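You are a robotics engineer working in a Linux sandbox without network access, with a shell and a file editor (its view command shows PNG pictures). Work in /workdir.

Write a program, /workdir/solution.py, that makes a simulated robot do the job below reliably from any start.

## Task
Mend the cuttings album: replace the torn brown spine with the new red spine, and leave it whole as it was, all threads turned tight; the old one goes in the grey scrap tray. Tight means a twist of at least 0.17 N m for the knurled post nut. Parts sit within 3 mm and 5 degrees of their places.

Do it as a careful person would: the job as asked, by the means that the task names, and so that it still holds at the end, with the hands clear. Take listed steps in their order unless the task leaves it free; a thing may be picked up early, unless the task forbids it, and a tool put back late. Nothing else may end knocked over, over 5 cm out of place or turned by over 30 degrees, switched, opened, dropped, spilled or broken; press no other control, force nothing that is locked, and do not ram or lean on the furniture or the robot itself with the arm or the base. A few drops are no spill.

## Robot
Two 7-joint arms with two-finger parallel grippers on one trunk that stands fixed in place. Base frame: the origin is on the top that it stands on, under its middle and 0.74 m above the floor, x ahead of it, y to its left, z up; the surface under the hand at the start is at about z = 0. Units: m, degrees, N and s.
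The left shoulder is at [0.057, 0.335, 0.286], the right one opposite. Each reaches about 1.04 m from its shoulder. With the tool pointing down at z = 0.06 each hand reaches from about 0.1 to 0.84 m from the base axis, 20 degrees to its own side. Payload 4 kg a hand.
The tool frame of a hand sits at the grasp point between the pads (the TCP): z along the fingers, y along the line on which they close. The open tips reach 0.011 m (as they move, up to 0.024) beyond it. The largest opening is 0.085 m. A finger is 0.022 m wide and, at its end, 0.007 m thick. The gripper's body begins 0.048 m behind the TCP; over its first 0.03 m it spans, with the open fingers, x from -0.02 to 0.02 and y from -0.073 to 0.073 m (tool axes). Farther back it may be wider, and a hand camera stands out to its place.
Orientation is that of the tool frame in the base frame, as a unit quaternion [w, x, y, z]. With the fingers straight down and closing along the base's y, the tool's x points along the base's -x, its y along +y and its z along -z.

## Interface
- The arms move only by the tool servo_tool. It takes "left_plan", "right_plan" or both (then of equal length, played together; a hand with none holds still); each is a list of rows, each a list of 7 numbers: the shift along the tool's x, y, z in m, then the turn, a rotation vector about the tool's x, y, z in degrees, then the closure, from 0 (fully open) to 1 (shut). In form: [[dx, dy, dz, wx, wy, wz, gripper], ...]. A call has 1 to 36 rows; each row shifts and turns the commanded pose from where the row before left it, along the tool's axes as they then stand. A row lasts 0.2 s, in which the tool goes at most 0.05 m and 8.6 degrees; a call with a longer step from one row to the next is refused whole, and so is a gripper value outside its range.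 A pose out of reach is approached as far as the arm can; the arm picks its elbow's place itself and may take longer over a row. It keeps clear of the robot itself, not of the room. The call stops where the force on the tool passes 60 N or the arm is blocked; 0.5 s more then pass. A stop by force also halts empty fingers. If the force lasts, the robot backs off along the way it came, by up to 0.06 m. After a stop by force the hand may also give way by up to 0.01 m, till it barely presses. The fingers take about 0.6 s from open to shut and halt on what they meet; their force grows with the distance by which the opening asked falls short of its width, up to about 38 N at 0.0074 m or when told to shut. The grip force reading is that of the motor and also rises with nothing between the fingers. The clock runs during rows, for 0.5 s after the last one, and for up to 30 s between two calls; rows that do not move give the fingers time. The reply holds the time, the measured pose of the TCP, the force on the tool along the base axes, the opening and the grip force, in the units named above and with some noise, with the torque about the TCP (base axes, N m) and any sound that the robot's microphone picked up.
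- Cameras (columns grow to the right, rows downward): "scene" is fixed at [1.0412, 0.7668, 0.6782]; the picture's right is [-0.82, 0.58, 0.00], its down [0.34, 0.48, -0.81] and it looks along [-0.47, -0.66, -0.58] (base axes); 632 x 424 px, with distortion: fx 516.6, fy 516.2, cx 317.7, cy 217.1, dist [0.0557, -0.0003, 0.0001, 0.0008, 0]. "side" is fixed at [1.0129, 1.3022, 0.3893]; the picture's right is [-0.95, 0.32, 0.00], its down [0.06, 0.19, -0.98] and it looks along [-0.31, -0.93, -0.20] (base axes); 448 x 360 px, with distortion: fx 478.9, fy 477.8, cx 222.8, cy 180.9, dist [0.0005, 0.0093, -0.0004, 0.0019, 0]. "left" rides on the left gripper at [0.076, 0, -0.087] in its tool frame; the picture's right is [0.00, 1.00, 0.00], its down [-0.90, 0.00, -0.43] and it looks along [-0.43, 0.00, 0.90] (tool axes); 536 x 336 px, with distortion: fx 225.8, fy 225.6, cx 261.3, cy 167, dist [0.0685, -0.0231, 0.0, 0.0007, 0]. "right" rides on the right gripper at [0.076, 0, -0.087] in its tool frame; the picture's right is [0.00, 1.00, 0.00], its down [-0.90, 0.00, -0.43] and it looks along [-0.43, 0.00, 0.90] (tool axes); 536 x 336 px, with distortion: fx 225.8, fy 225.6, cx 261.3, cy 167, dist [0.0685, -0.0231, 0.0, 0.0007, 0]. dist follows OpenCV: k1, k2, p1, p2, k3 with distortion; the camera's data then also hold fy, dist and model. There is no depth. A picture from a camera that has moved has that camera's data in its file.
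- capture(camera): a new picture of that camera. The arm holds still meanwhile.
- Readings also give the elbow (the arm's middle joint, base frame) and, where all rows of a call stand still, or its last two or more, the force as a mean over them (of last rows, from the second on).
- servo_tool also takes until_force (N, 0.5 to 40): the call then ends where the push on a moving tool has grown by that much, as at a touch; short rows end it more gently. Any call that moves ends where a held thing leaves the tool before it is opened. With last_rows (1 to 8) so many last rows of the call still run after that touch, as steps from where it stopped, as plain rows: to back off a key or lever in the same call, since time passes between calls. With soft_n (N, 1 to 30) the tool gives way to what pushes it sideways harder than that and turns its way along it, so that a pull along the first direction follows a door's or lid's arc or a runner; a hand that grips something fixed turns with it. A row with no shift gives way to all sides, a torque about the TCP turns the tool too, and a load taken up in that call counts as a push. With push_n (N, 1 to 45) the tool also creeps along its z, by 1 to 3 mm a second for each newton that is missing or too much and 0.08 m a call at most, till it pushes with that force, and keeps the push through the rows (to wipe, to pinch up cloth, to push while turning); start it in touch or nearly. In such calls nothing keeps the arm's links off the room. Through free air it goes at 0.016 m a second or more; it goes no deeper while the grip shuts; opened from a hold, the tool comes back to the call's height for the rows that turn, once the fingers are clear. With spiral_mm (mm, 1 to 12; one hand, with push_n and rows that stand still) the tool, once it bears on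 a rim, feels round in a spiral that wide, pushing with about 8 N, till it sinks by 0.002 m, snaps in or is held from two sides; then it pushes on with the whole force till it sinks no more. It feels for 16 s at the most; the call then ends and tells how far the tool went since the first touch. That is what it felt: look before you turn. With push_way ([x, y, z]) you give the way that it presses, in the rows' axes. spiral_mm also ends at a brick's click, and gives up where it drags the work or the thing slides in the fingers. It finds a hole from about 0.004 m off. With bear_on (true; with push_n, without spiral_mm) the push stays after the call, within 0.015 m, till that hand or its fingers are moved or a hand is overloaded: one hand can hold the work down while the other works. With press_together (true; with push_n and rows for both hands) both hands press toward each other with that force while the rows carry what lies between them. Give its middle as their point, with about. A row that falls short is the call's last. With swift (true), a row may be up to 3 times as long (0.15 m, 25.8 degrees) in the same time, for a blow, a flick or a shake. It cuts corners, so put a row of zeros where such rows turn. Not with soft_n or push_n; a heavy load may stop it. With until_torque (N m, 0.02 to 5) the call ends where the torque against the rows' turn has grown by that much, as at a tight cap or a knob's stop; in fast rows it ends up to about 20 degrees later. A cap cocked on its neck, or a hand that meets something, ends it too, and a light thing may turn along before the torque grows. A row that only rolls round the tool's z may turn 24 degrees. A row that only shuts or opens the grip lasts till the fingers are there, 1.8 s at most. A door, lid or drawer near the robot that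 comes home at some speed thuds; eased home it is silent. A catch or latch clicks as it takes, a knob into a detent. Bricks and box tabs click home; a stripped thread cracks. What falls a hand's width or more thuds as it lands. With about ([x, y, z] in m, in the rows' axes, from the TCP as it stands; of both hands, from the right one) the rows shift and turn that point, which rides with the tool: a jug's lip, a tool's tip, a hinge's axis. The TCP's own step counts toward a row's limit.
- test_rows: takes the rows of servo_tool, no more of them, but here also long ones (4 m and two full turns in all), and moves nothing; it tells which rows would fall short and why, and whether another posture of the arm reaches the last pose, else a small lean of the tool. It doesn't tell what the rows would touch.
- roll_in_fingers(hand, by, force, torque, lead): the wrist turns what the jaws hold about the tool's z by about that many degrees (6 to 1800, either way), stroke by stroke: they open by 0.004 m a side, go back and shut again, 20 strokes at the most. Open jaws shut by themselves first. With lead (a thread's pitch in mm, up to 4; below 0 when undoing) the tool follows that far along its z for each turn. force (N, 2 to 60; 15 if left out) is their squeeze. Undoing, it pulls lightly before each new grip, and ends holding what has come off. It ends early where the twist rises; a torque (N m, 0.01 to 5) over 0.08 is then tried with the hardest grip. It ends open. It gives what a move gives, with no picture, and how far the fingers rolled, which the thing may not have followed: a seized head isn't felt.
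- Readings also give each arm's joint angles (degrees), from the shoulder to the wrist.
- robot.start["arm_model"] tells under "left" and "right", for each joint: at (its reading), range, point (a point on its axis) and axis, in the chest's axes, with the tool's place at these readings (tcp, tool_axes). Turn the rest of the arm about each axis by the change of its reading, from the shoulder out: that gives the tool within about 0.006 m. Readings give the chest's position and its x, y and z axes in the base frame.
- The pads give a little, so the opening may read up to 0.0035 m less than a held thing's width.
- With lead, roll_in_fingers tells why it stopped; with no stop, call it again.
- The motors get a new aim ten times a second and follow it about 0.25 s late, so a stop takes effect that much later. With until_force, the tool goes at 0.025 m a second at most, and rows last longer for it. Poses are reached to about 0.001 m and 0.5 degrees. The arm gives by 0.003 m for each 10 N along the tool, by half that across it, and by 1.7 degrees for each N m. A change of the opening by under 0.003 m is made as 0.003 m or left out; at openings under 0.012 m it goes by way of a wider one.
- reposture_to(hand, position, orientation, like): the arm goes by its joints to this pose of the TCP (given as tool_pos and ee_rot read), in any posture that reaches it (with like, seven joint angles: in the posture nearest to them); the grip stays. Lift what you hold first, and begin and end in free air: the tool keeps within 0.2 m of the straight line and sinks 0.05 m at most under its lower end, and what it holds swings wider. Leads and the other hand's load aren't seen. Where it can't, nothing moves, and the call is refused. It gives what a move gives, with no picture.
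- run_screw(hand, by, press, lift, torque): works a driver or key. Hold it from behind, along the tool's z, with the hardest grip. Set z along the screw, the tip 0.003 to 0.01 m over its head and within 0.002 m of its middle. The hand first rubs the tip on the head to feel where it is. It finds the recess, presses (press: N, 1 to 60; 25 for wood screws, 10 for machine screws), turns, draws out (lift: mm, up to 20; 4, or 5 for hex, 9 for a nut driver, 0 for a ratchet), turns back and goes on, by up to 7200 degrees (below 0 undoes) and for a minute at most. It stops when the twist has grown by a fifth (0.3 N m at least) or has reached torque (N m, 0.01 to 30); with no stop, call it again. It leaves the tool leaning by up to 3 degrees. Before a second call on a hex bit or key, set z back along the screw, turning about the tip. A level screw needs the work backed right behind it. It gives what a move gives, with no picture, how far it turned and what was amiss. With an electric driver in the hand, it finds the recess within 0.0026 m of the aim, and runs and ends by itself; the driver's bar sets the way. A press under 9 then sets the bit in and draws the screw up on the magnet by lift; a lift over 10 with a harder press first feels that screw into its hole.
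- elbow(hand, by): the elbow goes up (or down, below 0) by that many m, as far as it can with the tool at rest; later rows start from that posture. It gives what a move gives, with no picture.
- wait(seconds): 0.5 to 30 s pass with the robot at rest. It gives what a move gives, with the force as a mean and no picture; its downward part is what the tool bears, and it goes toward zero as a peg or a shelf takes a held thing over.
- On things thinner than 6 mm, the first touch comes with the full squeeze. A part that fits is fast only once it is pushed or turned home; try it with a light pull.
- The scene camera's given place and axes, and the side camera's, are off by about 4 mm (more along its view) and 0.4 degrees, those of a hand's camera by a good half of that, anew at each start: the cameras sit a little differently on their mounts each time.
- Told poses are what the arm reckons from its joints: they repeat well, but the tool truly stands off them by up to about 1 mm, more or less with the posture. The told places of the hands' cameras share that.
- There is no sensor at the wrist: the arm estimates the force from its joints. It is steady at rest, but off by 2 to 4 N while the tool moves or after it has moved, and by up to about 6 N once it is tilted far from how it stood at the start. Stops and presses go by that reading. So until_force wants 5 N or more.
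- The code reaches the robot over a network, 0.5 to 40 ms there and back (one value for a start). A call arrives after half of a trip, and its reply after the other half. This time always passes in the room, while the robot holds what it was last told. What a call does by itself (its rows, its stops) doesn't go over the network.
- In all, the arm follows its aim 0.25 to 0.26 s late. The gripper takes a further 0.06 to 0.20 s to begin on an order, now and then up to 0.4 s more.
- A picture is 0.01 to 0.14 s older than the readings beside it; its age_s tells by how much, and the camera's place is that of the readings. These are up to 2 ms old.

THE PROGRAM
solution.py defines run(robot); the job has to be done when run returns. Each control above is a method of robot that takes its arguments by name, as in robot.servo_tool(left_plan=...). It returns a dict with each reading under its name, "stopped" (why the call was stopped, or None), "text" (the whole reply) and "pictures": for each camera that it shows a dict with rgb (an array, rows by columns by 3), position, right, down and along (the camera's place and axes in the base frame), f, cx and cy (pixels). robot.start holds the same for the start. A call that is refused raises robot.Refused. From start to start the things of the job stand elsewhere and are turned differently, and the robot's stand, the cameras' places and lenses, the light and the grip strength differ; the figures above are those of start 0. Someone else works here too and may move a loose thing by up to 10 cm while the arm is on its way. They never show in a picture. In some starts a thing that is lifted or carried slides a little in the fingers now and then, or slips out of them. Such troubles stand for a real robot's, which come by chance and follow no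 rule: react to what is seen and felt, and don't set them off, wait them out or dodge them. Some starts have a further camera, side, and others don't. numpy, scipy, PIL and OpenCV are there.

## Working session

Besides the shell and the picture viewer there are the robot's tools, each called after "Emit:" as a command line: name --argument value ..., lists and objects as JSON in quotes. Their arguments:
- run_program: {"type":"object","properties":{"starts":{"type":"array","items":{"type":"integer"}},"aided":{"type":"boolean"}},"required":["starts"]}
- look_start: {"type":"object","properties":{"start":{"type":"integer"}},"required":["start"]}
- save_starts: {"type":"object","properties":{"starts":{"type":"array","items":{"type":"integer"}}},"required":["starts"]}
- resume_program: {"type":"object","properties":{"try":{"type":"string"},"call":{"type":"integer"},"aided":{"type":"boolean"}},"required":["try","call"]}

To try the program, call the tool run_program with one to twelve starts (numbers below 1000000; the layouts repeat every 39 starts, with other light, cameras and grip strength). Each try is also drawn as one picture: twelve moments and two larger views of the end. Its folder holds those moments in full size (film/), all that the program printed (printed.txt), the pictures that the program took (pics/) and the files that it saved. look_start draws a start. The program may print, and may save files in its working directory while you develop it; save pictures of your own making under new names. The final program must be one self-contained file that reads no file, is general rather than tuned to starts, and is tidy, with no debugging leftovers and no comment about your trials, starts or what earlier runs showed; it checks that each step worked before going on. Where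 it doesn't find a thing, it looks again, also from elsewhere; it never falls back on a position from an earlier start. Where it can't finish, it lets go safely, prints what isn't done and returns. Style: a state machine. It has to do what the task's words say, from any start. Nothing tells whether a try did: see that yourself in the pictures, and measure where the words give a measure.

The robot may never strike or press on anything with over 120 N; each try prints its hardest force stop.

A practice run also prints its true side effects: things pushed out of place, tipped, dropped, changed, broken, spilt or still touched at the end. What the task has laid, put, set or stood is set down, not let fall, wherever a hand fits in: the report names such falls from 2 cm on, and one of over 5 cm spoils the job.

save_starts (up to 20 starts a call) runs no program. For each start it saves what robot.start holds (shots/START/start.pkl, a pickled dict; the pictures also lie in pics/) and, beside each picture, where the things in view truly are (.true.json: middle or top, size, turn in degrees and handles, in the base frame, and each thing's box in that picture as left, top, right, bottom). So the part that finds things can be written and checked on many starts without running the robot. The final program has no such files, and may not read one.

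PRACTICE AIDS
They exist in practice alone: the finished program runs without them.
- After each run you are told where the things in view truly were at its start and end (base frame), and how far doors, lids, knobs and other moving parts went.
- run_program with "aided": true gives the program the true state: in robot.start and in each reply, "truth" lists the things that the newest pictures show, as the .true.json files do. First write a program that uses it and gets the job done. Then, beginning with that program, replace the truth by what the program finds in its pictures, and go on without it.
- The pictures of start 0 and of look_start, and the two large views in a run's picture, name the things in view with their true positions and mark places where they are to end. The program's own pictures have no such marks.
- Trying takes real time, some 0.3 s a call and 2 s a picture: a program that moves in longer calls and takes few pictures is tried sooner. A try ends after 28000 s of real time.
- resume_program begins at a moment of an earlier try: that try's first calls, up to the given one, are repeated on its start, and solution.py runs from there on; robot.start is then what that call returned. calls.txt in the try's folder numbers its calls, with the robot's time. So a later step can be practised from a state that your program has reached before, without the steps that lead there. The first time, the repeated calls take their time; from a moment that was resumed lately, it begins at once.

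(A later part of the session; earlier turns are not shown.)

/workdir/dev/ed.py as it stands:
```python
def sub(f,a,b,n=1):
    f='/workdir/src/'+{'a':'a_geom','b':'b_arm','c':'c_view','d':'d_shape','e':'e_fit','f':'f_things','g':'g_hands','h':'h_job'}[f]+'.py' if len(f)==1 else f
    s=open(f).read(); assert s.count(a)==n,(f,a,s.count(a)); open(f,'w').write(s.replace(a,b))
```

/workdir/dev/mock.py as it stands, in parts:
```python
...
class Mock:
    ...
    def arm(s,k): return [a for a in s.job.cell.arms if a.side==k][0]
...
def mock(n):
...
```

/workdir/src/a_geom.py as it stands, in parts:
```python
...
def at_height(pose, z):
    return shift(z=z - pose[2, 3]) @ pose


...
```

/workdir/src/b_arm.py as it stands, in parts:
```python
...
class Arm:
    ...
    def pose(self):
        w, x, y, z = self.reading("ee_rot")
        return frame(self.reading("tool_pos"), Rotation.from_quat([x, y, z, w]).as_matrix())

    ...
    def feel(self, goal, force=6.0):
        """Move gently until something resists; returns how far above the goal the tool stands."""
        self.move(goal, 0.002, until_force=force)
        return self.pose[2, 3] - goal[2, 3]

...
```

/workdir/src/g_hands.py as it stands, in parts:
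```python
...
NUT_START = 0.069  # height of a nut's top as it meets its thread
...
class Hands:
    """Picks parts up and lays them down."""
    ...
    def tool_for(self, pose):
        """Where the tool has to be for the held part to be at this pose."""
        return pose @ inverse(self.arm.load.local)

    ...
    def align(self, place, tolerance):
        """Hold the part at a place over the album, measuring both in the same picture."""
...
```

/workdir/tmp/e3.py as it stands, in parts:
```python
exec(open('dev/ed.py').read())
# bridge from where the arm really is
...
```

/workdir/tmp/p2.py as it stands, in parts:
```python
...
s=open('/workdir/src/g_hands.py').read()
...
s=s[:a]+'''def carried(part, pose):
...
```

```bash
cd /workdir && cat src/g_hands.py
```

```text
# ---------------------------------------------------------------- handling

CARRY = 0.072  # height of a carried part's lowest edge, a little over the posts
HOVER = 0.095  # tool height at which the finger tips clear the whole album
BACK_OFF = shift(z=-0.07)  # from a grasp to where the fingers are clear of a standing spine
NUT_START = 0.069  # height of a nut's top as it meets its thread
LEAD = 0.001  # of the posts' thread
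FULL_TURN, LEAST_TURN = 1800, 1400  # degrees from a nut's start to its seat; tight much sooner, it has gone on askew


def carried(part, pose):
    """The part's pose when it is carried level over this place."""
    top = pose @ part.hold.top
    return shift(*top[:2, 3], CARRY + part.hold.height) @ spin(Z, heading(top)) @ inverse(part.hold.top)


class Hands:
    """Picks parts up and lays them down."""

    def __init__(self, eyes):
        self.eyes, self.album, self.source = eyes, eyes.album, None
        self.blocked, self.turned = collections.defaultdict(list), dict.fromkeys(eyes.nuts, FULL_TURN)

    @property
    def arm(self):
        return self.eyes.arm

    def choices(self, part):
        """The turns, leans and offsets with which a part may be taken."""
        if part.shape is NUT:
            return itertools.product(range(0, 360, 15), [0], [0] if part.where == "seat" else [0, 0.004, -0.004])
        leans = (0, 6, -6, 12, -12, 18, -18) if part.shape.height > 0.02 else (0, 6, -6)
        if part is self.eyes.new and part.overturned:
            leans = [45]
        return itertools.product((0, 180), leans, (0, 0.02, -0.02, 0.04, -0.04, 0.06, -0.06))

    def crowding(self, part, grasp):
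        """How likely the fingers are to meet something on their way down to a grasp."""
        half, tool = part.hold.width / 2 + 0.004, part.pose @ grasp
        tips = apply(tool, list(itertools.product((-0.012, 0, 0.012), (half, half + 0.008, -half, -half - 0.008),
                                                  [tip_reach(2 * half)])))
        count = sum(behind(tips, tool[:3, 3] + Z, other.shape, other.pose).sum() for other in self.eyes.others(part))
        tried = sum(max(0, 1 - gap(old, grasp)[0] / 0.04 - abs(wrap(2 * (heading(old) - heading(grasp)))) / 120)
                    for old in self.blocked[part])
        return 6 * np.sqrt(count) + 9 * tried

    def plan(self, part, goals, turning):
        """The arm and grasp that best suit taking a part to one of the goals, the first for choice.

        turning is 1 or -1 where the wrist needs room to do a nut up or to undo it.
        """
        if part.overturned and part is not self.eyes.old:
            goals = [part.pose]
        options = []
        for flip, lean, along in self.choices(part):
            grasp = part.grasp(flip, lean, along)
            awkward = self.crowding(part, grasp) + abs(lean) / 5 + 16 * abs(along) / part.shape.length
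            for arm in self.eyes.cell.arms:
                ways = [sum(arm.strain(pose @ grasp) for pose in (goal, carried(part, goal))) + 6 * rank
                        for rank, goal in enumerate(goals)]
                cost = (min(ways) + sum(arm.strain(pose @ grasp) for pose in (part.pose, carried(part, part.pose)))
                        + abs(turning) * abs(arm.twist(part.pose @ grasp) + 30 * turning) / 60)
                options.append((cost + awkward + 0.6 * (arm is not self.arm), arm, (flip, lean, along)))
        return min(options, key=lambda option: option[0])[1:]

    def approach(self, part, goals, turning=0):
        """Bring open fingers down round a part, after a look at it; returns the grasp."""
        eyes, sure = self.eyes, False
        for _ in range(5):
            (arm, choice), expected = self.plan(part, goals(), turning), part.pose
            eyes.use(arm)
            tool = expected @ part.grasp(*choice)
            hover = arm.nearer(at_height(tool, max(tool[2, 3] + 0.05, HOVER)))
            arm.travel(hover)
            views = [arm.look()]
            if part.carrier is self.album and not eyes.track(self.album, views):
                eyes.find(self.album)
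            elif part.where != "seat" and not eyes.track(part, views) and not sure:
                eyes.find(part)
                sure = gap(expected, part.pose)[0] < 0.004  # it lies still, and merely shows badly from the grasp
            elif gap(expected, part.pose)[0] < 0.012:
                grasp, expected = part.grasp(*choice), part.pose
                if not self.descend(part, grasp):
                    self.blocked[part].append(grasp)
                elif part.where != "seat" or eyes.track(self.album, [arm.look()]) and gap(expected, part.pose)[0] < 0.003:
                    self.blocked[part].clear()
                    return grasp
                arm.move(hover, 0.01)
        if part.where == "loose" and len(self.blocked[part]) > 2:
            self.drag(part, part.grasp(choice[0], 0, 0))
        raise Trouble(f"the fingers do not get down round the {part.name}")

    def drag(self, part, grasp):
        """Pull a part away from what it lies against, with the shut fingers pressed on its top."""
        arm, top = self.arm, part.pose @ part.hold.top
        self.blocked[part].clear()
        moves = [shift(*side * 0.02 * grasp[:3, 1]) for side in (1, -1)]
        moved = part.pose @ min(moves, key=lambda move: self.crowding(part, move @ grasp))
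        way = (moved - part.pose)[:3, 3] * (1, 1, 0)
        tool = frame(top[:3, 3] + 0.15 * way + tip_reach(0) * Z, plumb(part.pose @ grasp)[:3, :3])
        arm.grip(0)
        arm.travel(at_height(tool, HOVER))
        arm.settle(at_height(tool, HOVER))
        if arm.feel(shift(z=-0.005) @ tool) < 0.01:
            arm.move(shift(*way) @ arm.pose, 0.003, push_n=8)
            part.put(moved, part.carrier)
        arm.move(at_height(arm.pose, HOVER), 0.01)
        arm.grip(0.04)

    def descend(self, part, grasp):
        """Lower the open fingers to a grasp, narrowing them if they meet something; returns whether they got there."""
        arm, tool = self.arm, part.pose @ grasp
        span, across = part.hold.span(part.roll), tool[:3, 1]
        slack = part.hold.depth * 0.6 if part.overturned else 0.0015 + 0.006 * abs(across[2])
        way = unit(Z - across * across[2]) * (part.hold.depth + 0.01 + 0.03 * abs(across[2]))  # in the pads' plane
        arm.grip(span + 0.0115)
        if arm.move(shift(*way) @ tool, 0.005, until_force=12):
            return False
        arm.settle(shift(*way) @ tool)
        if arm.feel(tool) < slack:
            return True
        arm.grip(span + 0.005)
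        return arm.feel(tool, 10) < slack

    def seize(self, part, grasp):
        """Close the fingers on a part that they stand round."""
        arm, self.source, span = self.arm, part.pose, part.hold.span(part.roll)
        squared, along = arm.pose @ inverse(grasp), unit(np.cross(arm.pose[:3, 1], Z))
        lag = (self.source - squared)[:3, 3]  # the pads centre and square the part, but move it neither along nor up
        part.put(shift(*along * (along @ lag) + Z * lag[2]) @ squared, arm, "hand")
        arm.load, part.seized = part, part.local
        arm.grip(part.hold.width - 0.008)
        if arm.opening > span + 0.004:
            self.release(self.source, None, "lost")
            raise Trouble(f"the fingers do not close on the {part.name}")

    def lift(self, part, grasp):
        """Take a part, raise it to carrying height and see how it sits in the fingers."""
        arm, start, where = self.arm, self.arm.pose, part.where
        self.seize(part, grasp)
        self.hoist()
        arm.move(arm.nearer(self.tool_for(carried(part, part.pose))), 0.01)
        view = arm.look()
        caught = where == "seat" and not self.eyes.track(self.album, [view]) and arm.reading("contact_force")[2] < -4.5
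        if caught or not (self.eyes.track_held(part, view) or where == "seat"):
            arm.move(shift(z=0.01) @ start, 0.01, until_force=10)
            arm.feel(start, 10)
            self.release(self.source, None, "lost")
            raise Trouble(f"the {part.name} does not come up as it should")

    def hoist(self):
        """Draw the held part straight up until it clears the posts. An arm that was pressing falls short at first."""
        arm, part = self.arm, self.arm.load
        goal = shift(z=CARRY + part.hold.depth - (part.pose @ part.hold.top)[2, 3]) @ arm.pose
        for _ in range(3):
            if arm.pose[2, 3] > goal[2, 3] - 0.003 or arm.move(goal, 0.002, until_force=15):
                break
        if arm.pose[2, 3] < goal[2, 3] - 0.01 or part.shape is NUT and arm.reading("contact_force")[2] < -7:
            raise Trouble(f"the {part.name} does not come free")

    def pick(self, part, goals, turning=0):
        self.lift(part, self.approach(part, goals, turning))

    def tool_for(self, pose):
        """Where the tool has to be for the held part to be at this pose."""
        return pose @ inverse(self.arm.load.local)

    def carry(self, pose):
        """Bring the held part to a pose, at carrying height unless it is nearly there."""
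        part, goal = self.arm.load, self.arm.nearer(self.tool_for(pose))
        far = np.linalg.norm(goal[:2, 3] - self.arm.pose[:2, 3]) > 0.012
        self.arm.travel(goal, far * self.tool_for(carried(part, pose))[2, 3])

    def align(self, place, tolerance):
        """Hold the part at a place over the album, measuring both in the same picture."""
        arm, part = self.arm, self.arm.load
        ends = np.outer([1, -1], X * min(POST_X, part.shape.length / 2))
        for _ in range(5):
            self.carry(self.album.pose @ place)
            arm.settle(self.tool_for(self.album.pose @ place))
            if arm.pressing:
                raise Trouble(f"the {part.name} has caught on something")
            view = arm.look()
            self.eyes.track_held(part, view)
            seen = self.eyes.follow(self.album, view)
            miss = np.abs(apply(part.pose, ends) - apply(self.album.pose @ place, ends))[:, :2].max()
            if seen and miss < tolerance:
                return
        if not seen or miss > 0.004:
            raise Trouble(f"the {part.name} cannot be lined up with the album")

    def lower(self, place, slack):
        """Lower the held part until it bears; returns whether that is within slack of the place."""
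        goal = self.tool_for(shift(z=-0.004) @ place)
        return self.arm.feel(goal) < 0.004 + slack or self.arm.feel(goal, 11) < 0.004 + slack

    def release(self, pose, carrier, where, away=None):
        """Open the fingers on a part that lies at this pose and draw the hand away, upwards as a rule."""
        arm, part = self.arm, self.arm.load
        arm.load = None
        arm.grip(arm.opening + 0.012)
        part.put(pose, carrier, where)
        away = max(0.05, 0.11 - arm.pose[2, 3]) * Z if away is None else away
        arm.move(arm.nearer(shift(*away) @ arm.pose), 0.015)

    def park(self):
        """Lay the held part in its waiting place on the album, or back where it lay if it is an overturned spine."""
        part, place = self.arm.load, self.arm.load.park
        if part.overturned and part.rests is SPINE_RESTS:
            self.carry(shift(z=0.008) @ self.source)
            self.lower(self.source, 0.005)
            return self.release(part.pose, None, "lost")
        if part.overturned:  # held on edge, it is leant over until it will sink flat
            place = shift(0, 0, 0.4 * part.shape.width) @ place @ spin(X, np.copysign(58, part.pose[2, 1]))
        self.align(carried(part, place), 0.003)
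        self.carry(shift(z=0.008) @ self.album.pose @ place)
        if not self.lower(self.album.pose @ place, 0.005):
            raise Trouble(f"something is in the way of the {part.name}")
        self.release(self.album.pose @ part.park, self.album, "park")

    def second_grip(self, spine, pose):
        """The strain, arm and grasp with which a spine that stands at this pose is best taken by its flange."""
        grasp = shift(z=-0.002) @ spine.shape.holds[0].grasp(90 - 90 * np.sign(pose[2, 0]), 45)
        ways = [(arm.strain(pose @ grasp) + arm.strain(pose @ grasp @ BACK_OFF) + (arm is not self.arm)
                 + min(arm.strain(self.album.pose @ place @ grasp) for place in (spine.park, spine.seat)), arm, grasp)
                for arm in self.eyes.cell.arms]
        return min(ways, key=lambda way: way[0])

    def stand_up(self):
        """Stand the held, overturned spine on its end between the posts."""
        album, spine, arm = self.album, self.arm.load, self.arm
        end = np.sign(inverse(spine.local)[:3, :3] @ -Z)[0]  # the end that the hand leans towards goes up
        stands = [album.pose @ shift(0, 0.012, COVER_TOP + spine.shape.length / 2) @ spin(Z, yaw) @ spin(Y, -90 * end)
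                  @ shift(*-spine.shape.centre) for yaw in range(0, 360, 10)]
        stand = min(stands, key=lambda pose: self.second_grip(spine, pose)[0]
                    + arm.strain(self.tool_for(pose)) + arm.strain(self.tool_for(pose) @ BACK_OFF))
        self.carry(shift(z=CARRY - COVER_TOP) @ stand)
        self.eyes.track_held(spine, arm.look())
        arm.settle(self.tool_for(shift(z=0.008) @ stand))
        if not self.lower(stand, 0.005):
            raise Trouble(f"the {spine.name} cannot be stood on the album")
        self.release(stand, album, "loose", arm.pose[:3, :3] @ BACK_OFF[:3, 3])

    def take_standing(self, spine):
        """Take a spine that stands on its end, from the side that belongs on top."""
        self.arm.travel(self.arm.nearer(at_height(self.arm.pose, HIGH)))
        _, arm, grasp = self.second_grip(spine, spine.pose)
        self.eyes.use(arm)
        arm.grip(0.07)
        arm.travel(arm.nearer(spine.pose @ grasp @ BACK_OFF), HIGH)
        self.eyes.track(spine, [arm.look()])
        arm.move(spine.pose @ grasp, 0.01)
        arm.settle(spine.pose @ grasp)
        spine.hold = spine.shape.holds[0]
        self.seize(spine, grasp)
        arm.move(shift(z=CARRY - COVER_TOP) @ arm.pose, 0.01)

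    def thread(self, seat):
        """Lower the held part over the posts, down to its seat."""
        part = self.arm.load
        above = at_height(seat, POST_TOP + part.shape.thickness + 0.006)
        if part.shape.height > 0.02:
            self.align(carried(part, seat), 0.003)
        for x, y in ((0, 0), *CROSS):
            self.align(above, 0.0006)
            aside = shift(0.0012 * x, 0.0012 * y)
            self.arm.settle(self.tool_for(self.album.pose @ aside @ above))
            if self.lower(self.album.pose @ aside @ seat, 0.0025):
                return
            self.hoist()
        raise Trouble(f"the {part.name} does not go over the posts")

    def take_off(self, part):
        """Move a part from the posts to its waiting place."""
        if part.where == "park":
            return
        grasp = self.approach(part, lambda: [self.album.pose @ part.park], -(part.shape is NUT))
        if part.shape is NUT and part.where == "seat":
            self.unscrew(part)
        self.lift(part, grasp)
        self.park()
        self.eyes.confirm(part)

    def put_on(self, part):
        """Move a flat part onto the posts."""
        if part.where == "seat":
            return
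        self.pick(part, lambda: [self.album.pose @ part.seat])
        if part.overturned:
            raise Trouble(f"the {part.name} has to be laid flat first")
        self.thread(part.seat)
        self.release(self.album.pose @ part.seat, self.album, "seat")
        self.eyes.confirm(part)

    def turn_nut(self, nut, degrees, **options):
        """One run of strokes; returns why it stopped, or else leaves the tool's axis on the post for the next."""
        arm = self.arm
        rolled, stopped = arm.roll(degrees, lead=np.copysign(1000 * LEAD, degrees), **options)
        self.turned[nut] += rolled
        if "nothing" in stopped:
            nut.where = "lost"
            raise Trouble("there is no nut between the fingers")
        if not stopped:
            top = NUT_START - LEAD * np.clip(self.turned[nut], 0, LEAST_TURN) / 360
            tool = at_height(nut.pose, top) @ nut.grasp(0, 0, 0)
            arm.settle(plumb(frame((*tool[:2, 3], min(tool[2, 3], arm.pose[2, 3])), arm.pose[:3, :3])))
        return stopped

    def unscrew(self, nut):
        """Undo a nut until it hangs in the fingers."""
        if not any("come off" in self.turn_nut(nut, -1800, force=25) for _ in range(6)):
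            raise Trouble("a nut does not come off its post")
        nut.put(at_height(nut.pose, NUT_START), self.album)
        self.turned[nut] = 0

    def set_on_post(self, nut):
        """Stand the held nut on its post. Where it touches tells whether it sat in the fingers as it seemed to."""
        arm, above = self.arm, at_height(nut.seat, NUT_START + 0.007)
        for _ in range(3):
            self.align(above, 0.0006)
            arm.settle(self.tool_for(self.album.pose @ above))
            arm.feel(self.tool_for(shift(z=-0.011) @ self.album.pose @ above))
            if abs(nut.pose[2, 3] - NUT_START) < 0.003:
                return
            nut.seized = nut.local = inverse(arm.pose) @ at_height(arm.pose @ nut.seized, NUT_START)
            self.hoist()
        raise Trouble("a nut does not come to rest on its post")

    def screw_on(self, nut):
        """Start a nut on its post and turn it tight."""
        if nut.where == "seat":
            self.approach(nut, lambda: [nut.pose], 1)
        else:
            self.pick(nut, lambda: [self.album.pose @ nut.seat], 1)
            if abs(nut.local[0, 3]) > 0.003:  # too far off the tool's axis to be turned
                self.park()
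                self.pick(nut, lambda: [self.album.pose @ nut.seat], 1)
            self.set_on_post(nut)
            self.arm.load, self.turned[nut] = None, 0
            nut.put(self.album.pose @ nut.seat, self.album, "seat")
        stops = (self.turn_nut(nut, degrees, force=15, torque=0.35) for degrees in (300, 1800, 1800, 1800, 1800))
        if not any("rose to the torque" in stopped or "too hard" in stopped for stopped in stops):
            nut.where = "lost"
            raise Trouble("a nut does not catch its thread")
        self.arm.grip(0.04)
        self.arm.move(self.arm.nearer(shift(z=0.04) @ self.arm.pose), 0.015)
        if self.turned[nut] < LEAST_TURN:
            self.take_off(nut)
            raise Trouble("a nut went on askew")
        nut.where = "tight"
        self.eyes.confirm(nut)

    def let_go(self):
        """After trouble: lay down what is held, open the fingers and lift the hand."""
        arm, part = self.arm, self.arm.load
        if arm.holding:
            try:
                self.hoist()
                return self.park()
            except Trouble:
                if arm.holding:
                    arm.feel(shift(z=-part.pose[2, 3]) @ arm.pose)
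        if part:
            self.release(part.pose, None, "lost")
        else:
            arm.grip(max(arm.asked, min(arm.opening + 0.01, 0.04)))
            arm.move(arm.nearer(at_height(arm.pose, max(arm.pose[2, 3], 0.12))), 0.01)
```

```bash
cd /workdir && cat src/h_job.py; cat dev/overlay.py dev/slide.py dev/drop.py dev/flip.py dev/mk.sh
```

```text
# ---------------------------------------------------------------- the job

class State(enum.Enum):
    SURVEY = "finding the album, the new spine and the tray"
    UNDO_NUTS = "taking the post nuts off"
    LIFT_BAR = "taking the clamp bar off"
    LIFT_STRIP = "taking the packing strip off"
    SCRAP_OLD = "putting the brown spine in the tray"
    FIT_SPINE = "fitting the red spine"
    FIT_STRIP = "putting the packing strip back"
    FIT_BAR = "putting the clamp bar back"
    DO_UP_NUTS = "turning the post nuts tight"
    INSPECT = "checking the finished album"
    RECOVER = "clearing the hand after trouble"
    GIVE_UP = "leaving the rest undone"
    DONE = "done"


class Job:
    """The state machine: each state does one step, checks it and names the next."""

    ATTEMPTS = 8

    def __init__(self, robot):
        self.cell = Cell(robot)
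        self.eyes = Eyes(self.cell)
        self.hands = Hands(self.eyes)
        self.failed, self.failures = State.SURVEY, collections.Counter()

    def run(self):
        state = State.SURVEY
        while state is not State.DONE:
            try:
                state = getattr(self, state.name.lower())()
            except Trouble as trouble:
                print(f"Trouble while {state.value}: {trouble}.")
                if state is State.GIVE_UP:
                    return
                if state is not State.RECOVER:
                    self.failed = State.DO_UP_NUTS if state is State.INSPECT else state
                self.failures[self.failed] += 1
                state = State.RECOVER if self.failures[self.failed] <= self.ATTEMPTS else State.GIVE_UP

    def survey(self):
        eyes = self.eyes
        for arm in self.cell.arms:
            arm.untangle()
            if self.failures:
                arm.park()
        views = eyes.overview()
        eyes.sight(eyes.album, views, (0.4, 0), 0.65)
        for arm in self.cell.arms[::-1]:
            eyes.calibrate(arm)
        views += eyes.look_over(eyes.album.footprint, (HIGH, HIGH))
        eyes.sight(eyes.new, views, eyes.album.pose[:2, 3], 0.55)
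        eyes.work_area = (eyes.album.pose[:2, 3] + eyes.new.pose[:2, 3]) / 2
        eyes.sight(eyes.tray, views, eyes.work_area, WORK_RADIUS)
        return State.UNDO_NUTS

    def undo_nuts(self):
        for nut in self.eyes.nuts:
            self.hands.take_off(nut)
        return State.LIFT_BAR

    def lift_bar(self):
        self.hands.take_off(self.eyes.bar)
        return State.LIFT_STRIP

    def lift_strip(self):
        self.hands.take_off(self.eyes.strip)
        return State.SCRAP_OLD

    def scrap_old(self):
        eyes, hands, old, tray = self.eyes, self.hands, self.eyes.old, self.eyes.tray

        def places():
            level = inverse(old.hold.top)
            inside = shift(0, 0.002 - apply(level, old.shape.centre)[1], 0.004 + old.hold.height) @ level
            both = [tray.pose @ spin(Z, yaw) @ inside for yaw in (0, 180)]
            return sorted(both, key=lambda place: abs(wrap(heading(place) - heading(old.pose))))

        if old.where == "tray":
            return State.FIT_SPINE
        eyes.find(tray)
        hands.pick(old, places)
        arm = hands.arm
        place = min(places(), key=lambda place: arm.strain(hands.tool_for(place)) + gap(place, old.pose)[1] / 60)
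        place = inverse(tray.pose) @ place
        short = 0.1 * np.sign(apply(inverse(tray.pose), old.pose[:3, 3])[0])
        for _ in range(3):
            beside = [carried(old, tray.pose @ shift(short, y) @ place) for y in (0.04, -0.04)]
            hands.carry(min(beside, key=lambda pose: arm.strain(hands.tool_for(pose))))
            view, expected = arm.look(), tray.pose
            eyes.track_held(old, view)
            if eyes.follow(tray, view) and gap(expected, tray.pose)[0] < 0.012:
                break
        else:
            raise Trouble("the tray does not stay where it was seen")
        hands.carry(carried(old, tray.pose @ place))
        hands.carry(shift(z=0.03) @ tray.pose @ place)
        if not hands.lower(tray.pose @ place, 0.008):
            raise Trouble("the brown spine does not go into the tray")
        settling = np.eye(4) if old.overturned else shift(0, -0.008, -0.034) @ ON_ITS_EDGES
        hands.release(tray.pose @ place @ settling, None, "tray")
        eyes.confirm(old)
        return State.FIT_SPINE

    def fit_spine(self):
        hands, new, album = self.hands, self.eyes.new, self.eyes.album
        if new.where == "seat":
            return State.FIT_STRIP
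        if new.where == "unknown":
            self.eyes.find(new)
        parked, steep = new.where == "park", abs(new.pose[2, 1]) > 0.35
        places = [new.seat] if parked else [new.park, new.seat] if steep else [new.seat, new.park]
        if new.standing:
            hands.take_standing(new)
        else:
            hands.pick(new, lambda: [album.pose @ place for place in places])
        if new.overturned:
            hands.stand_up()
            return State.FIT_SPINE
        to_seat, to_park = (hands.arm.strain(hands.tool_for(carried(new, album.pose @ place))) for place in (new.seat, new.park))
        askew = abs(new.local[2, 1]) > 0.1 or abs(new.local[2, 0]) > 0.5
        if not parked and to_park < to_seat + 10 and (askew or to_seat > to_park + 10):
            hands.park()
            return State.FIT_SPINE
        hands.thread(new.seat @ spin(X, -1.5))
        hands.release(album.pose @ new.seat, album, "seat")
        self.eyes.confirm(new)
        return State.FIT_STRIP

    def fit_strip(self):
        self.hands.put_on(self.eyes.strip)
        return State.FIT_BAR

    def fit_bar(self):
        self.hands.put_on(self.eyes.bar)
        return State.DO_UP_NUTS

    def do_up_nuts(self):
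        for nut in self.eyes.nuts:
            if nut.where != "tight":
                self.hands.screw_on(nut)
        return State.INSPECT

    def inspect(self):
        eyes = self.eyes
        eyes.find(eyes.album)
        for nut in eyes.nuts:
            eyes.confirm(nut)
        for arm in self.cell.arms:
            arm.park()
        print("The album is mended.")
        return State.DONE

    def recover(self):
        eyes = self.eyes
        if eyes.arm:
            self.hands.let_go()
            eyes.arm.untangle()
        if self.failed is not State.SURVEY and not eyes.new.standing:
            eyes.find(eyes.album)
            for part in eyes.parts:
                if part.where == "lost":
                    eyes.find(part)
        return self.failed

    def give_up(self):
        steps = list(State)
        print("Not done: " + "; ".join(step.value for step in steps[steps.index(self.failed):steps.index(State.RECOVER)]) + ".")
        if self.eyes.arm:
            self.hands.let_go()
        for arm in self.cell.arms:
            arm.park()
        return State.DONE


def run(robot):
    Job(robot).run()


# ================================================================ dev overlay
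import pickle, time, traceback
_LOG = open('log.txt', 'w'); _REC = []; _J = [None]; _N = [0]
def _ps(P):
    e = Rotation.from_matrix(P[:3, :3]).as_euler('ZYX', degrees=True); return '%.1f %.1f %.1f y%.1f p%.1f r%.1f' % (*(P[:3, 3] * 1e3), *e)
def _log(*a):
    t = _J[0].cell.readings['clock'] if _J[0] else 0
    _LOG.write('%6.1f #%d ' % (t, _N[0]) + ' '.join(str(x) for x in a) + '\n'); _LOG.flush()
def _wrap(cls, name, before=None, after=None):
    f = getattr(cls, name)
    def g(self, *a, **k):
        if before: before(self, *a, **k)
        r = f(self, *a, **k)
        if after: after(r, self, *a, **k)
        return r
    setattr(cls, name, g)
_MOV = open('moves.txt', 'w'); _AIM = [None]
def _aimed(self, poses, **o): _AIM[0] = poses[-1]
_wrap(Arm, 'play', before=_aimed)
def _called(r, self, name, **k):
    _N[0] += 1
    if name != 'capture':
        a = self.arms['right' in (k.get('hand') or '') or 'right_plan' in k]
        _MOV.write('%d %.1f %s %s n%d | %s | e %s | J %s el %s F %s w%.1f %s\n' % (_N[0], r['clock'], name[:5], a.side[0], len(k.get(a.side + '_plan', [])), _ps(a.pose @ FINGERS_DOWN), _ps(inverse(_AIM[0]) @ a.pose) if name == 'servo_tool' else '', np.round(a.reading('joint angles')).astype(int), np.round(a.reading('elbow'), 2), a.reading('contact_force'), a.opening * 1e3, [l for l in r['text'].split('\n') if not l.startswith(('left_', 'right_', 'chest', 'clock')) or 'short' in l])); _MOV.flush()
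    if name == 'roll_in_fingers' or r.get('stopped'):
        s = k.get('hand') or ('left' if 'left_plan' in k else 'right')
        _log('  ', name[:5], s[0], r.get('fingers rolled', ''), (r.get('stopped') or '')[:70], 'z%.1f w%.1f' % (r[s + '_tool_pos'][2] * 1e3, r[s + '_grip_width'] * 1e3), 'F', r[s + '_contact_force'], 'J3,7 %.0f %.0f' % (r[s + '_joint angles'][2], r[s + '_joint angles'][6]))
    for l in r.get('text', '').split('\n'):
        if 'sound' in l.lower() or 'heard' in l.lower(): _log('   SOUND', l[:120])
    if r.get('truth') and name == 'capture': _REC.append(('truth', _N[0], r['truth']))
_wrap(Cell, 'call', after=_called)
def _looked(v, self):
    v.n = _N[0]; _REC.append(('view', v.n, dict(side=self.side, told=v.told.copy(), mount=v.mount.copy(), tool=self.pose, opening=self.opening, focal=v.focal, centre=v.centre, dist=v.dist)))
_wrap(Arm, 'look', after=_looked)
_NAMES = {id(globals()[k]): k for k in ('ALBUM', 'TRAY', 'NUT', 'BAR', 'STRIP', 'BROWN_SPINE', 'RED_SPINE')}
def _fitted(r, self, thing, views, guess, spread, slide=0.0, reach=12):
    _REC.append(('fit', _N[0], dict(shape=_NAMES[id(thing.shape)], views=[getattr(v, 'n', None) for v in views], mount=views[0].mount.copy(), guess=guess, spread=thing.spread(*spread), slide=slide, reach=reach, others=[(_NAMES[id(o.shape)], guess @ o.local if o.carrier is thing else o.pose) for o in self.others(thing)], pose=r[0], score=r[1])))
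    _log('   fit%d' % (len(_REC) - 1), thing.name.split()[0 if 'spine' in thing.name else -1], thing.where, '%.2f' % r[1], 'd', _ps(inverse(guess) @ r[0]))
_wrap(Eyes, 'fit', after=_fitted)
_wrap(Eyes, 'identify', after=lambda r, s, t, v, p: _log('  identify', t.name, r, t.where, _ps(t.pose), 'cpu%.0f' % time.process_time()))
_wrap(Eyes, 'track_held', after=lambda r, s, p, v: _log('  held', p.name, r, _ps(FINGERS_DOWN @ p.local), 'w%.1f' % (s.arm.opening * 1e3)))
_wrap(Eyes, 'calibrate', after=lambda r, s, a: _log('  calibrated', a.side, _ps(a.mount), '| album', _ps(s.album.pose)))
_wrap(Hands, 'plan', after=lambda r, s, p, g, t: _log('  plan', p.name, r[0].side, r[1]))
_wrap(Hands, 'lower', after=lambda r, s, place, slack: _log('  lowered', r, _ps(inverse(place) @ s.arm.load.pose)))
_wrap(Hands, 'release', before=lambda s, pose, c, w, *a: _log('  release', s.arm.load.name, w))
_wrap(Hands, 'stand_up', before=lambda s: _log('  TURN_OVER', _ps(s.source)))
_wrap(Hands, 'take_standing', after=lambda r, s, p: _log('  turned', s.arm.side))
_wrap(Hands, 'approach', after=lambda r, s, p, *a: _log('  around', p.name, _ps(inverse(p.pose) @ s.arm.pose @ inverse(r))))
def _dump():
    pickle.dump(_REC, open('rec.pkl', 'wb'))
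for _s in State:
    if _s is not State.DONE: _wrap(Job, _s.name.lower(), before=lambda s, _s=_s: (_log(_s.name), _dump()))
_print = print
def print(*a):
    _log('PRINT', *a); _print('%.0f' % _J[0].cell.readings['clock'], *a)
def run(robot):
    _J[0] = job = Job(robot)
    try: job.run()
    except Exception: _log(traceback.format_exc()); _print(traceback.format_exc()[-600:])
    _log('END'); _dump()


# ================================================================ dev: practise with parts that sit lower in the fingers than the program thinks
_RNG = [None]
_seize = Hands.seize
def _sliding(self, part, grasp):
    if _RNG[0] is None: _RNG[0] = np.random.default_rng(int(abs(self.album.pose[:3].sum()) * 1e7))
    r, s = _RNG[0], 0.0
    if not part.standing and not part.overturned and part.roll < 1 and not (part.shape is NUT and part.where == 'seat') and r.random() < (0.9 if part.shape is NUT else 0.5):
        s = r.uniform(0.002, part.hold.depth - 0.0035); before = self.arm.pose
        self.arm.settle(shift(z=s) @ self.arm.pose); s = self.arm.pose[2, 3] - before[2, 3]
    _seize(self, part, grasp)
    if s:
        part.put(shift(z=s) @ part.pose, self.arm); part.seized = part.local; _log('  SLIDE', part.name, '%.1f' % (s * 1e3))
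Hands.seize = _sliding


# ================================================================ dev: practise recovery by letting parts go at random
_RNG = [None]; _MODE = [None]; _DROPS = collections.Counter()
def _lifting(self, part, grasp):
    if _RNG[0] is None: _RNG[0] = np.random.default_rng(int(abs(self.album.pose[:3].sum()) * 1e7))
    r = _RNG[0]; _MODE[0] = None
    if sum(_DROPS.values()) < 7 and _DROPS[part] < 2 and r.random() < (0.6 if part.shape.height > 0.02 else 0.42):
        _MODE[0] = r.choice(['hoist', 'carry', 'end'], p=[.1, .78, .12])
_wrap(Hands, 'lift', before=_lifting)
_play = Arm.play
def _dropping(self, poses, **o):
    r, m = _RNG[0], _MODE[0]
    if self.load and m and len(poses) > 2:
        way = poses[-1][:3, 3] - self.pose[:3, 3]; k = None
        if m == 'hoist' and o and way[2] > 0: k = r.integers(len(poses) // 2, len(poses))
        if m == 'carry' and not o and np.hypot(*way[:2]) > 0.015 and r.random() < 0.6: k = r.integers(1, len(poses))
        if m != 'hoist' and o and way[2] < 0 and self.load.shape is not NUT: k = 1
        if k is not None:
            _MODE[0] = None; part, asked = self.load, self.asked; _DROPS[part] += 1
            _play(self, list(poses[:k]), **o)
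            _log('  DROP', part.name, m, 'in album frame', _ps(inverse(_J[0].eyes.album.pose) @ part.pose))
            self.load = None; self.asked = self.opening + 0.007; _play(self, [self.pose]); _play(self, [self.pose])
            self.asked = asked; self.load = part; _play(self, [self.pose])
            return _play(self, list(poses[k:]), **o)
    return _play(self, poses, **o)
Arm.play = _dropping


# ================================================================ dev: practise recovery of overturned spines
_RNG = [None]; _MODE = [None]; _DROPS = collections.Counter()
def _lifting(self, part, grasp):
    if _RNG[0] is None: _RNG[0] = np.random.default_rng(int(abs(self.album.pose[:3].sum()) * 1e7))
    _MODE[0] = None
    if part.shape.height > 0.02 and not part.overturned and _DROPS[part] < (3 if part is self.eyes.new else 1):
        _MODE[0] = _RNG[0].random()
_wrap(Hands, 'lift', before=_lifting)
_play = Arm.play
def _dropping(self, poses, **o):
    r, m = _RNG[0], _MODE[0]
    if self.load and m and len(poses) > 1 and not o and self.pose[2, 3] > 0.1 and (np.hypot(*(poses[-1][:2, 3] - self.pose[:2, 3])) > 0.015 or abs(wrap(heading(poses[-1]) - heading(self.pose))) > 15) and r.random() < 0.7:
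        k = r.integers(1, len(poses))
        _MODE[0] = None; part, asked = self.load, self.asked; _DROPS[part] += 1
        _play(self, list(poses[:k])); back = self.pose
        roll = r.choice([-45, 45, 45, 35])
        try: self.move(self.nearer(part.pose @ spin(X, roll) @ inverse(part.local)))
        except Trouble: pass
        _log('  DROP', part.name, 'in album frame', _ps(inverse(_J[0].eyes.album.pose) @ part.pose))
        self.load = None; self.asked = 0.085; _play(self, [self.pose]); self.move(shift(z=0.03) @ back)
        self.asked = asked; self.load = part; _play(self, [self.pose])
        return _play(self, list(poses[k:]), **o)
    return _play(self, poses, **o)
Arm.play = _dropping
#!/bin/sh
cd /workdir; cat src/*.py dev/overlay.py $1 > solution.py; python3 -m py_compile solution.py && cp -r src bak/src_$(date +%d_%H%M%S); wc -l solution.py
```

```bash
cd /workdir && cat dev/mock.py && cat tmp/msum.sh && cat dev/sum.py && cat dev/rr.py && ls
```

```text
exec(open('/workdir/dev/lib.py').read())
import types
class Mock:
    class Refused(Exception): pass
    def __init__(s,n):
        s.n=n; s.t=truth(n); s.start=start(n); s.r=dict(s.start); s.clock=0; s.bad=collections.defaultdict(float); s.turns=0; s.notes=[]
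        s.P={}; s.J={}
        for k in('left','right'):
            w,x,y,z=s.r[k+'_ee_rot']; s.P[k]=frame(s.r[k+'_tool_pos'],Rotation.from_quat([x,y,z,w]).as_matrix()); s.J[k]=s.r[k+'_joint angles'][6]*(1 if k=='left' else -1)
    def arm(s,k): return [a for a in s.job.cell.arms if a.side==k][0]
    def out(s,**kw):
        for k in('left','right'):
            x,y,z,w=Rotation.from_matrix(s.P[k][:3,:3]).as_quat(); s.r[k+'_ee_rot']=[w,x,y,z]; s.r[k+'_tool_pos']=s.P[k][:3,3].tolist()
            if s.J[k] is not None: s.r[k+"_joint angles"]=[s.arm(k).base_sense*s.arm(k).azimuth(s.P[k])]+[0]*4+[70]+[s.J[k]*(1 if k=='left' else -1)]; s.r[k+'_elbow']=[0.057,.335*(1 if k=='left' else -1),.7]
        return {**s.r,'stopped':None,'clock':s.clock,**kw}
    def note(s,k,v):
        if v>s.bad[k]: s.bad[k]=v; s.bad_at[k]=s.state
    bad_at={}
    def check(s,k):
        a=s.arm(k); P=s.P[k]; tw=a.twist(P); s.J[k]=tw if s.J[k] is None else s.J[k]+wrap(tw-s.J[k])
        st=np.linalg.norm(apply(P,WRIST)-a.shoulder)
        if os.environ.get('V') and st>.73: sys.stdout.write(f'{s.state} {k} {P[:3,3]} {st:.3f} tw {tw:.0f}\n')
        way=apply(P,WRIST)-a.shoulder; fp=np.arccos(min(1,st/.76))-np.arcsin(way[2]/st); f=np.r_[unit(way[:2])*np.cos(fp),-np.sin(fp)]; j6=np.degrees(np.arccos(f@P[:3,2])); s.note('j6',j6); s.note('j6min',180-j6); s.note('long',st); s.note('short',1-st); s.note('twist',abs(s.J[k])*(P[2,3]<.29 or s.state!='SURVEY'))
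        pts=[[x,y,z] for x in(-.02,.02) for y in(-.073,.073) for z in(-.048,-.09)]+[[.1,y,z] for y in(-.03,.03) for z in(-.065,-.11)]+[[0,y,.02] for y in(-.05,.05)]+[[x,y,z] for x,y in((.05,0),(-.05,0),(0,.05),(0,-.05)) for z in(-.2,-.31)]
        pts=apply(P,pts)
        if a.load: sh=a.load.shape; pts=np.r_[pts,apply(P@a.load.local,[[x*sh.length/2,y*sh.width/2,z] for x in(-1,0,1) for y in(-1,1) for z in(0,-sh.height)])]
        s.note('wall',-pts[:,1].min()+s.t.get('small linen hamper',{'centre':[0,-.6]})['centre'][1]+0.15)
        s.note('other',0.3-np.linalg.norm(apply(P,WRIST)[:2]-apply(s.P['left' if k=='right' else 'right'],WRIST)[:2])); s.note('base',0.3-np.linalg.norm(pts[:,:2]-a.other_base,axis=1).min())
        for name in('album leaflet','small linen hamper'):
            if name not in s.t: continue
            t=s.t[name]; F=true_flat(t); L,W,H=t['size']
            if (F[:2,1]@(s.A[:2,3]-F[:2,3]))<0: F=F@spin(Z,180)
            q=apply(inverse(F),pts); d=np.c_[abs(q[:,0])-L/2,abs(q[:,1])-W/2,q[:,2]-max(H,.133)]
            if 'leaf' in name: d=np.c_[d,((q[:,1]-W/2)*H+q[:,2]*W)/np.hypot(H,W)]
            s.note(name[-6:],0.3-d.max(1).min())
    def servo_tool(s,left_plan=None,right_plan=None,**o):
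        k='left' if left_plan else 'right'; rows=left_plan or right_plan; assert len(rows)<=36
        for r in rows:
            assert np.linalg.norm(r[:3])<=.05 and np.linalg.norm(r[3:6])<=8.6 and 0<=r[6]<=1,r
            s.P[k]=s.P[k]@frame(r[:3],turn(r[3:6])); s.check(k); s.clock+=.2
        a=s.arm(k); s.r[k+'_grip_width']=max((1-r[6])*.085,a.load.hold.width if a.load else 0); s.clock+=.5
        return s.out()
    def reposture_to(s,hand,position,orientation,like):
        s.P[hand]=frame(position,Rotation.from_quat(np.roll(orientation,-1)).as_matrix()); s.J[hand]=None; s.check(hand); s.notes.append('REPOSTURE'); return s.out()
    def elbow(s,**k): s.clock+=2; return s.out()
    def roll_in_fingers(s,hand,by,**k):
        s.turns+=1; s.clock+=50; s.r[hand+'_grip_width']=.025; s.r[hand+'_contact_force']=[0,0,0]
        return s.out(**{'fingers rolled':by,'stopped':None if s.turns%3 else 'it has come off' if by<0 else 'rose to the torque'})
class V:
    mount=np.eye(4)
def mock(n):
    R=Mock(n); t=R.t; R.A=true_album(t); T={'album':R.A,'red spine':true_red(t['new red spine']),'scrap tray':true_flat(t['grey scrap tray'])}
    if os.environ.get('FLIP'):
        g=np.random.default_rng(n+1000*int(os.environ['FLIP'])); P=T['red spine']
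        for _ in range(200):
            u=g.random(); xy=P[:2,3]*u+R.A[:2,3]*(1-u)+g.normal(0,.06,2); Q=shift(*xy,0)@spin(Z,heading(P)*u+(heading(P)+wrap(heading(R.A)-heading(P)))*(1-u)+g.normal(0,15))@SPINE_RESTS[g.choice([2,2,3,4])]
            q=apply(inverse(R.A)@Q,np.outer(np.linspace(-.12,.12,9),X))
            if not ((abs(q[:,0])<.145)&(q[:,1]>-.045)).any() and q[:,1].max()<.15: break
        T['red spine']=Q
    Arm.look=lambda s:V(); Eyes.overview=lambda s:[]; Eyes.sightings=lambda s,th,v,*a:[at_height(shift(*T[th.name][:3,3])@spin(Z,heading(T[th.name]))@shift(y=th.shape.middle),0)]
    Eyes.fit=lambda s,th,v,g,*a,**k:(g,1.0)
    def ident(s,th,v,p): return s.note(th,T[th.name] if th.name in T else th.pose)
    Eyes.identify=ident
    G=globals(); G['patches']=lambda *a:[R.A@shift(0,.086)]; G['fit_edges']=lambda v,s,g,*a:g; G['support']=lambda v,s,p,*a:1.0 if gap(p,R.A)[1]<5 else 0
    def lower(s,place,slack): s.arm.feel(s.tool_for(place)); return True
    Hands.lower=lower
    job=R.job=Job(R)
    def lift(s,part,grasp):
        c=s.choice=CH[0]; d=np.degrees(np.arcsin(abs(grasp[1,2]))); R.notes.append(part.name.split()[0 if 'spine' in part.name else 1][:3]+':'+c[1].side[0]+('%+d'%c[3] if c[3] else '')+('@%d'%round((grasp@shift(z=.022))[0,3]*100) if abs((grasp@shift(z=.022))[0,3])>.01 else '')+('d%.0f'%d if d>1 else '')); return LIFT(s,part,grasp)
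    Hands.lift=lift
    for st in State:
        if st is not State.DONE:
            def wrapd(f=getattr(job,st.name.lower()),st=st): R.state=st.name; return f()
            setattr(job,st.name.lower(),wrapd)
    G['print']=lambda *a:R.notes.append(a[0]) if 'mended' not in a[0] else None
    job.run(); del G['print']
    b=R.bad; print(n,'J6 %.0f..%.0f oth %.2f'%(180-b['j6min'],b['j6'],.3-b['other']),'t%.0f long %.3f short %.3f tw %.0f base %.2f leaf %.2f ham %.2f wall %.2f'%(R.clock,b['long'],1-b['short'],b['twist'],.3-b['base'],.3-b['eaflet'],.3-b['hamper'],.3-b['wall']),' '.join(R.notes),{k:v for k,v in R.bad_at.items() if (k=='long' and b[k]>.7245) or (k=='twist' and b[k]>160) or (k in('eaflet','hamper','base') and b[k]>.275) or (k=='other' and b[k]>.13) or (k=='short' and b[k]>.735)} or '')
LIFT=Hands.lift; CH=[None]; PLAN=Hands.plan
def plan(s,part,*a): r=PLAN(s,part,*a); CH[0]=(part,r[0],*r[1]); return r
Hands.plan=plan
for n in (map(int,sys.argv[1:]) if len(sys.argv)>1 else range(39)): mock(n)
awk '{split($3,j,"\\.\\."); if (j[1]<15||j[2]>108||$5<0.17||$8>0.7245||$14<0.06||$16<0.04||$0~/Trouble/) print}' $1 | cut -c1-250
import sys,glob,re,os
for d in sorted(glob.glob('/workdir/runs/'+sys.argv[1])):
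    L=open(d+'/log.txt').read().split('\n'); out=[]
    n=lambda s:sum(bool(re.search(s,l)) for l in L)
    rolls=[re.search(r'roll_ \w (\S+) (.*?) z',l) for l in L if ' roll_ ' in l]
    print(os.path.basename(d),'plan',n('  plan '),'idF',n('identify .* False'),'idT',n('identify .* True'),'heldF',n('held .* False'),'lowF',n('lowered False'),'snd',n('SOUND'),'rolls',' '.join('%d%s'%(float(r[1]),'T' if 'rose to the torque' in r[2] else 'o' if 'come off' in r[2] else '?' if r[2].strip() else '') for r in rolls))
    for l in L:
        if 'SOUND' in l or ('PRINT' in l and 'mended' not in l) or 'Error' in l: print('     ',re.sub(r'\s+',' ',l)[:150])
"""helpers to replay the recorded views and fits of a run"""
exec(open('/workdir/dev/v1.py').read())
import json,re
class Run:
    def __init__(s,name):
        s.dir=glob.glob(f'/workdir/runs/{name}*')[0]; s.rec=pickle.load(open(s.dir+'/rec.pkl','rb'))
        s.v={c:d for k,c,d in s.rec if k=='view'}
        s.files={}; s.wood={side:wood_tone(np.array(Image.open(f'{s.dir}/pics/000_{side}.png').convert('RGB'),np.float32)) for side in('left','right')}
        for side in('left','right'):
            fs=sorted(glob.glob(f'{s.dir}/pics/*_{side}.png'),key=lambda f:int(os.path.basename(f).split('_')[0]))[1:]
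            cs=[c for c,d in s.v.items() if d['side']==side]
            s.files.update(zip(cs,fs))
    def view(s,c,mount=None):
        d=s.v[c]; T=d['told']
        p=dict(rgb=np.array(Image.open(s.files[c]).convert('RGB')),right=T[:3,0],down=T[:3,1],along=T[:3,2],position=T[:3,3],f=d['focal'][0],fy=d['focal'][1],cx=d['centre'][0]+.5,cy=d['centre'][1]+.5,dist=d['dist'])
        v=View(p,d['mount'] if mount is None else mount,s.wood[d['side']]); v.tool=d['tool']; v.opening=d['opening']; v.n=c
        return v.hide(d['tool'],finger_hulls(d['opening']))
    def fit(s,i):
        f=dict(s.rec[i][2]); f['shape']=globals()[f['shape']]; f['others']=[(globals()[n],p) for n,p in f['others']]
        f['views']=[s.view(c,f['mount']) for c in f['views'] if c is not None]; return f
    def show(s,i,k=2,pose=None):
        f=s.fit(i); return [draw(v,[(f['shape'],f['pose'] if pose is None else pose,f['others'])],k) for v in f['views']]
    def redo(s,i,**kw):
        f=s.fit(i); f.update(kw); return measure(f['views'],f['shape'],f['guess'],f['spread'],f['slide']*(f['shape'] is not NUT),f['others'],f['reach'])
__pycache__
bak
dev
pics
runs
shots
solution.py
src
start0
tmp
```

```bash
cd /workdir && python3 - <<'E'
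exec(open('dev/ed.py').read())
sub('dev/mock.py',"    Hands.lower=lower\n","""    Hands.lower=lower
    def sop(s,nut): s.align(at_height(nut.seat,NUT_START+.007),.0006); s.arm.feel(s.tool_for(s.album.pose@at_height(nut.seat,NUT_START)))
    Hands.set_on_post=sop
""",1)
E
python3 dev/mock.py 0 5 11 22 > tmp/mock.out; cut -c1-200 tmp/mock.out; sh dev/mk.sh dev/slide.py
```

```text
0 J6 49..102 oth 0.21 t887 long 0.724 short 0.430 tw 115 base 0.30 leaf 0.14 ham 0.06 wall 0.17 nut:l nut:l bar:l str:l bro:l+6 red:l str:l bar:l nut:l nut:l 
5 J6 42..102 oth 0.25 t886 long 0.724 short 0.380 tw 146 base 0.30 leaf 0.06 ham 0.09 wall 0.12 nut:l nut:l bar:l str:l bro:l red:l str:l bar:l nut:l nut:l 
11 J6 36..102 oth 0.30 t963 long 0.724 short 0.430 tw 122 base 0.30 leaf 0.17 ham 0.06 wall 0.25 nut:l nut:r bar:l str:l bro:r-12 red:ld18 red:l str:l bar:l nut:l nut:r 
22 J6 44..107 oth 0.29 t907 long 0.724 short 0.313 tw 128 base 0.07 leaf 0.04 ham 0.30 wall 0.30 nut:r nut:r bar:r str:r bro:l-6 red:r-6@2 str:r bar:r nut:r nut:r 
1630 solution.py
```

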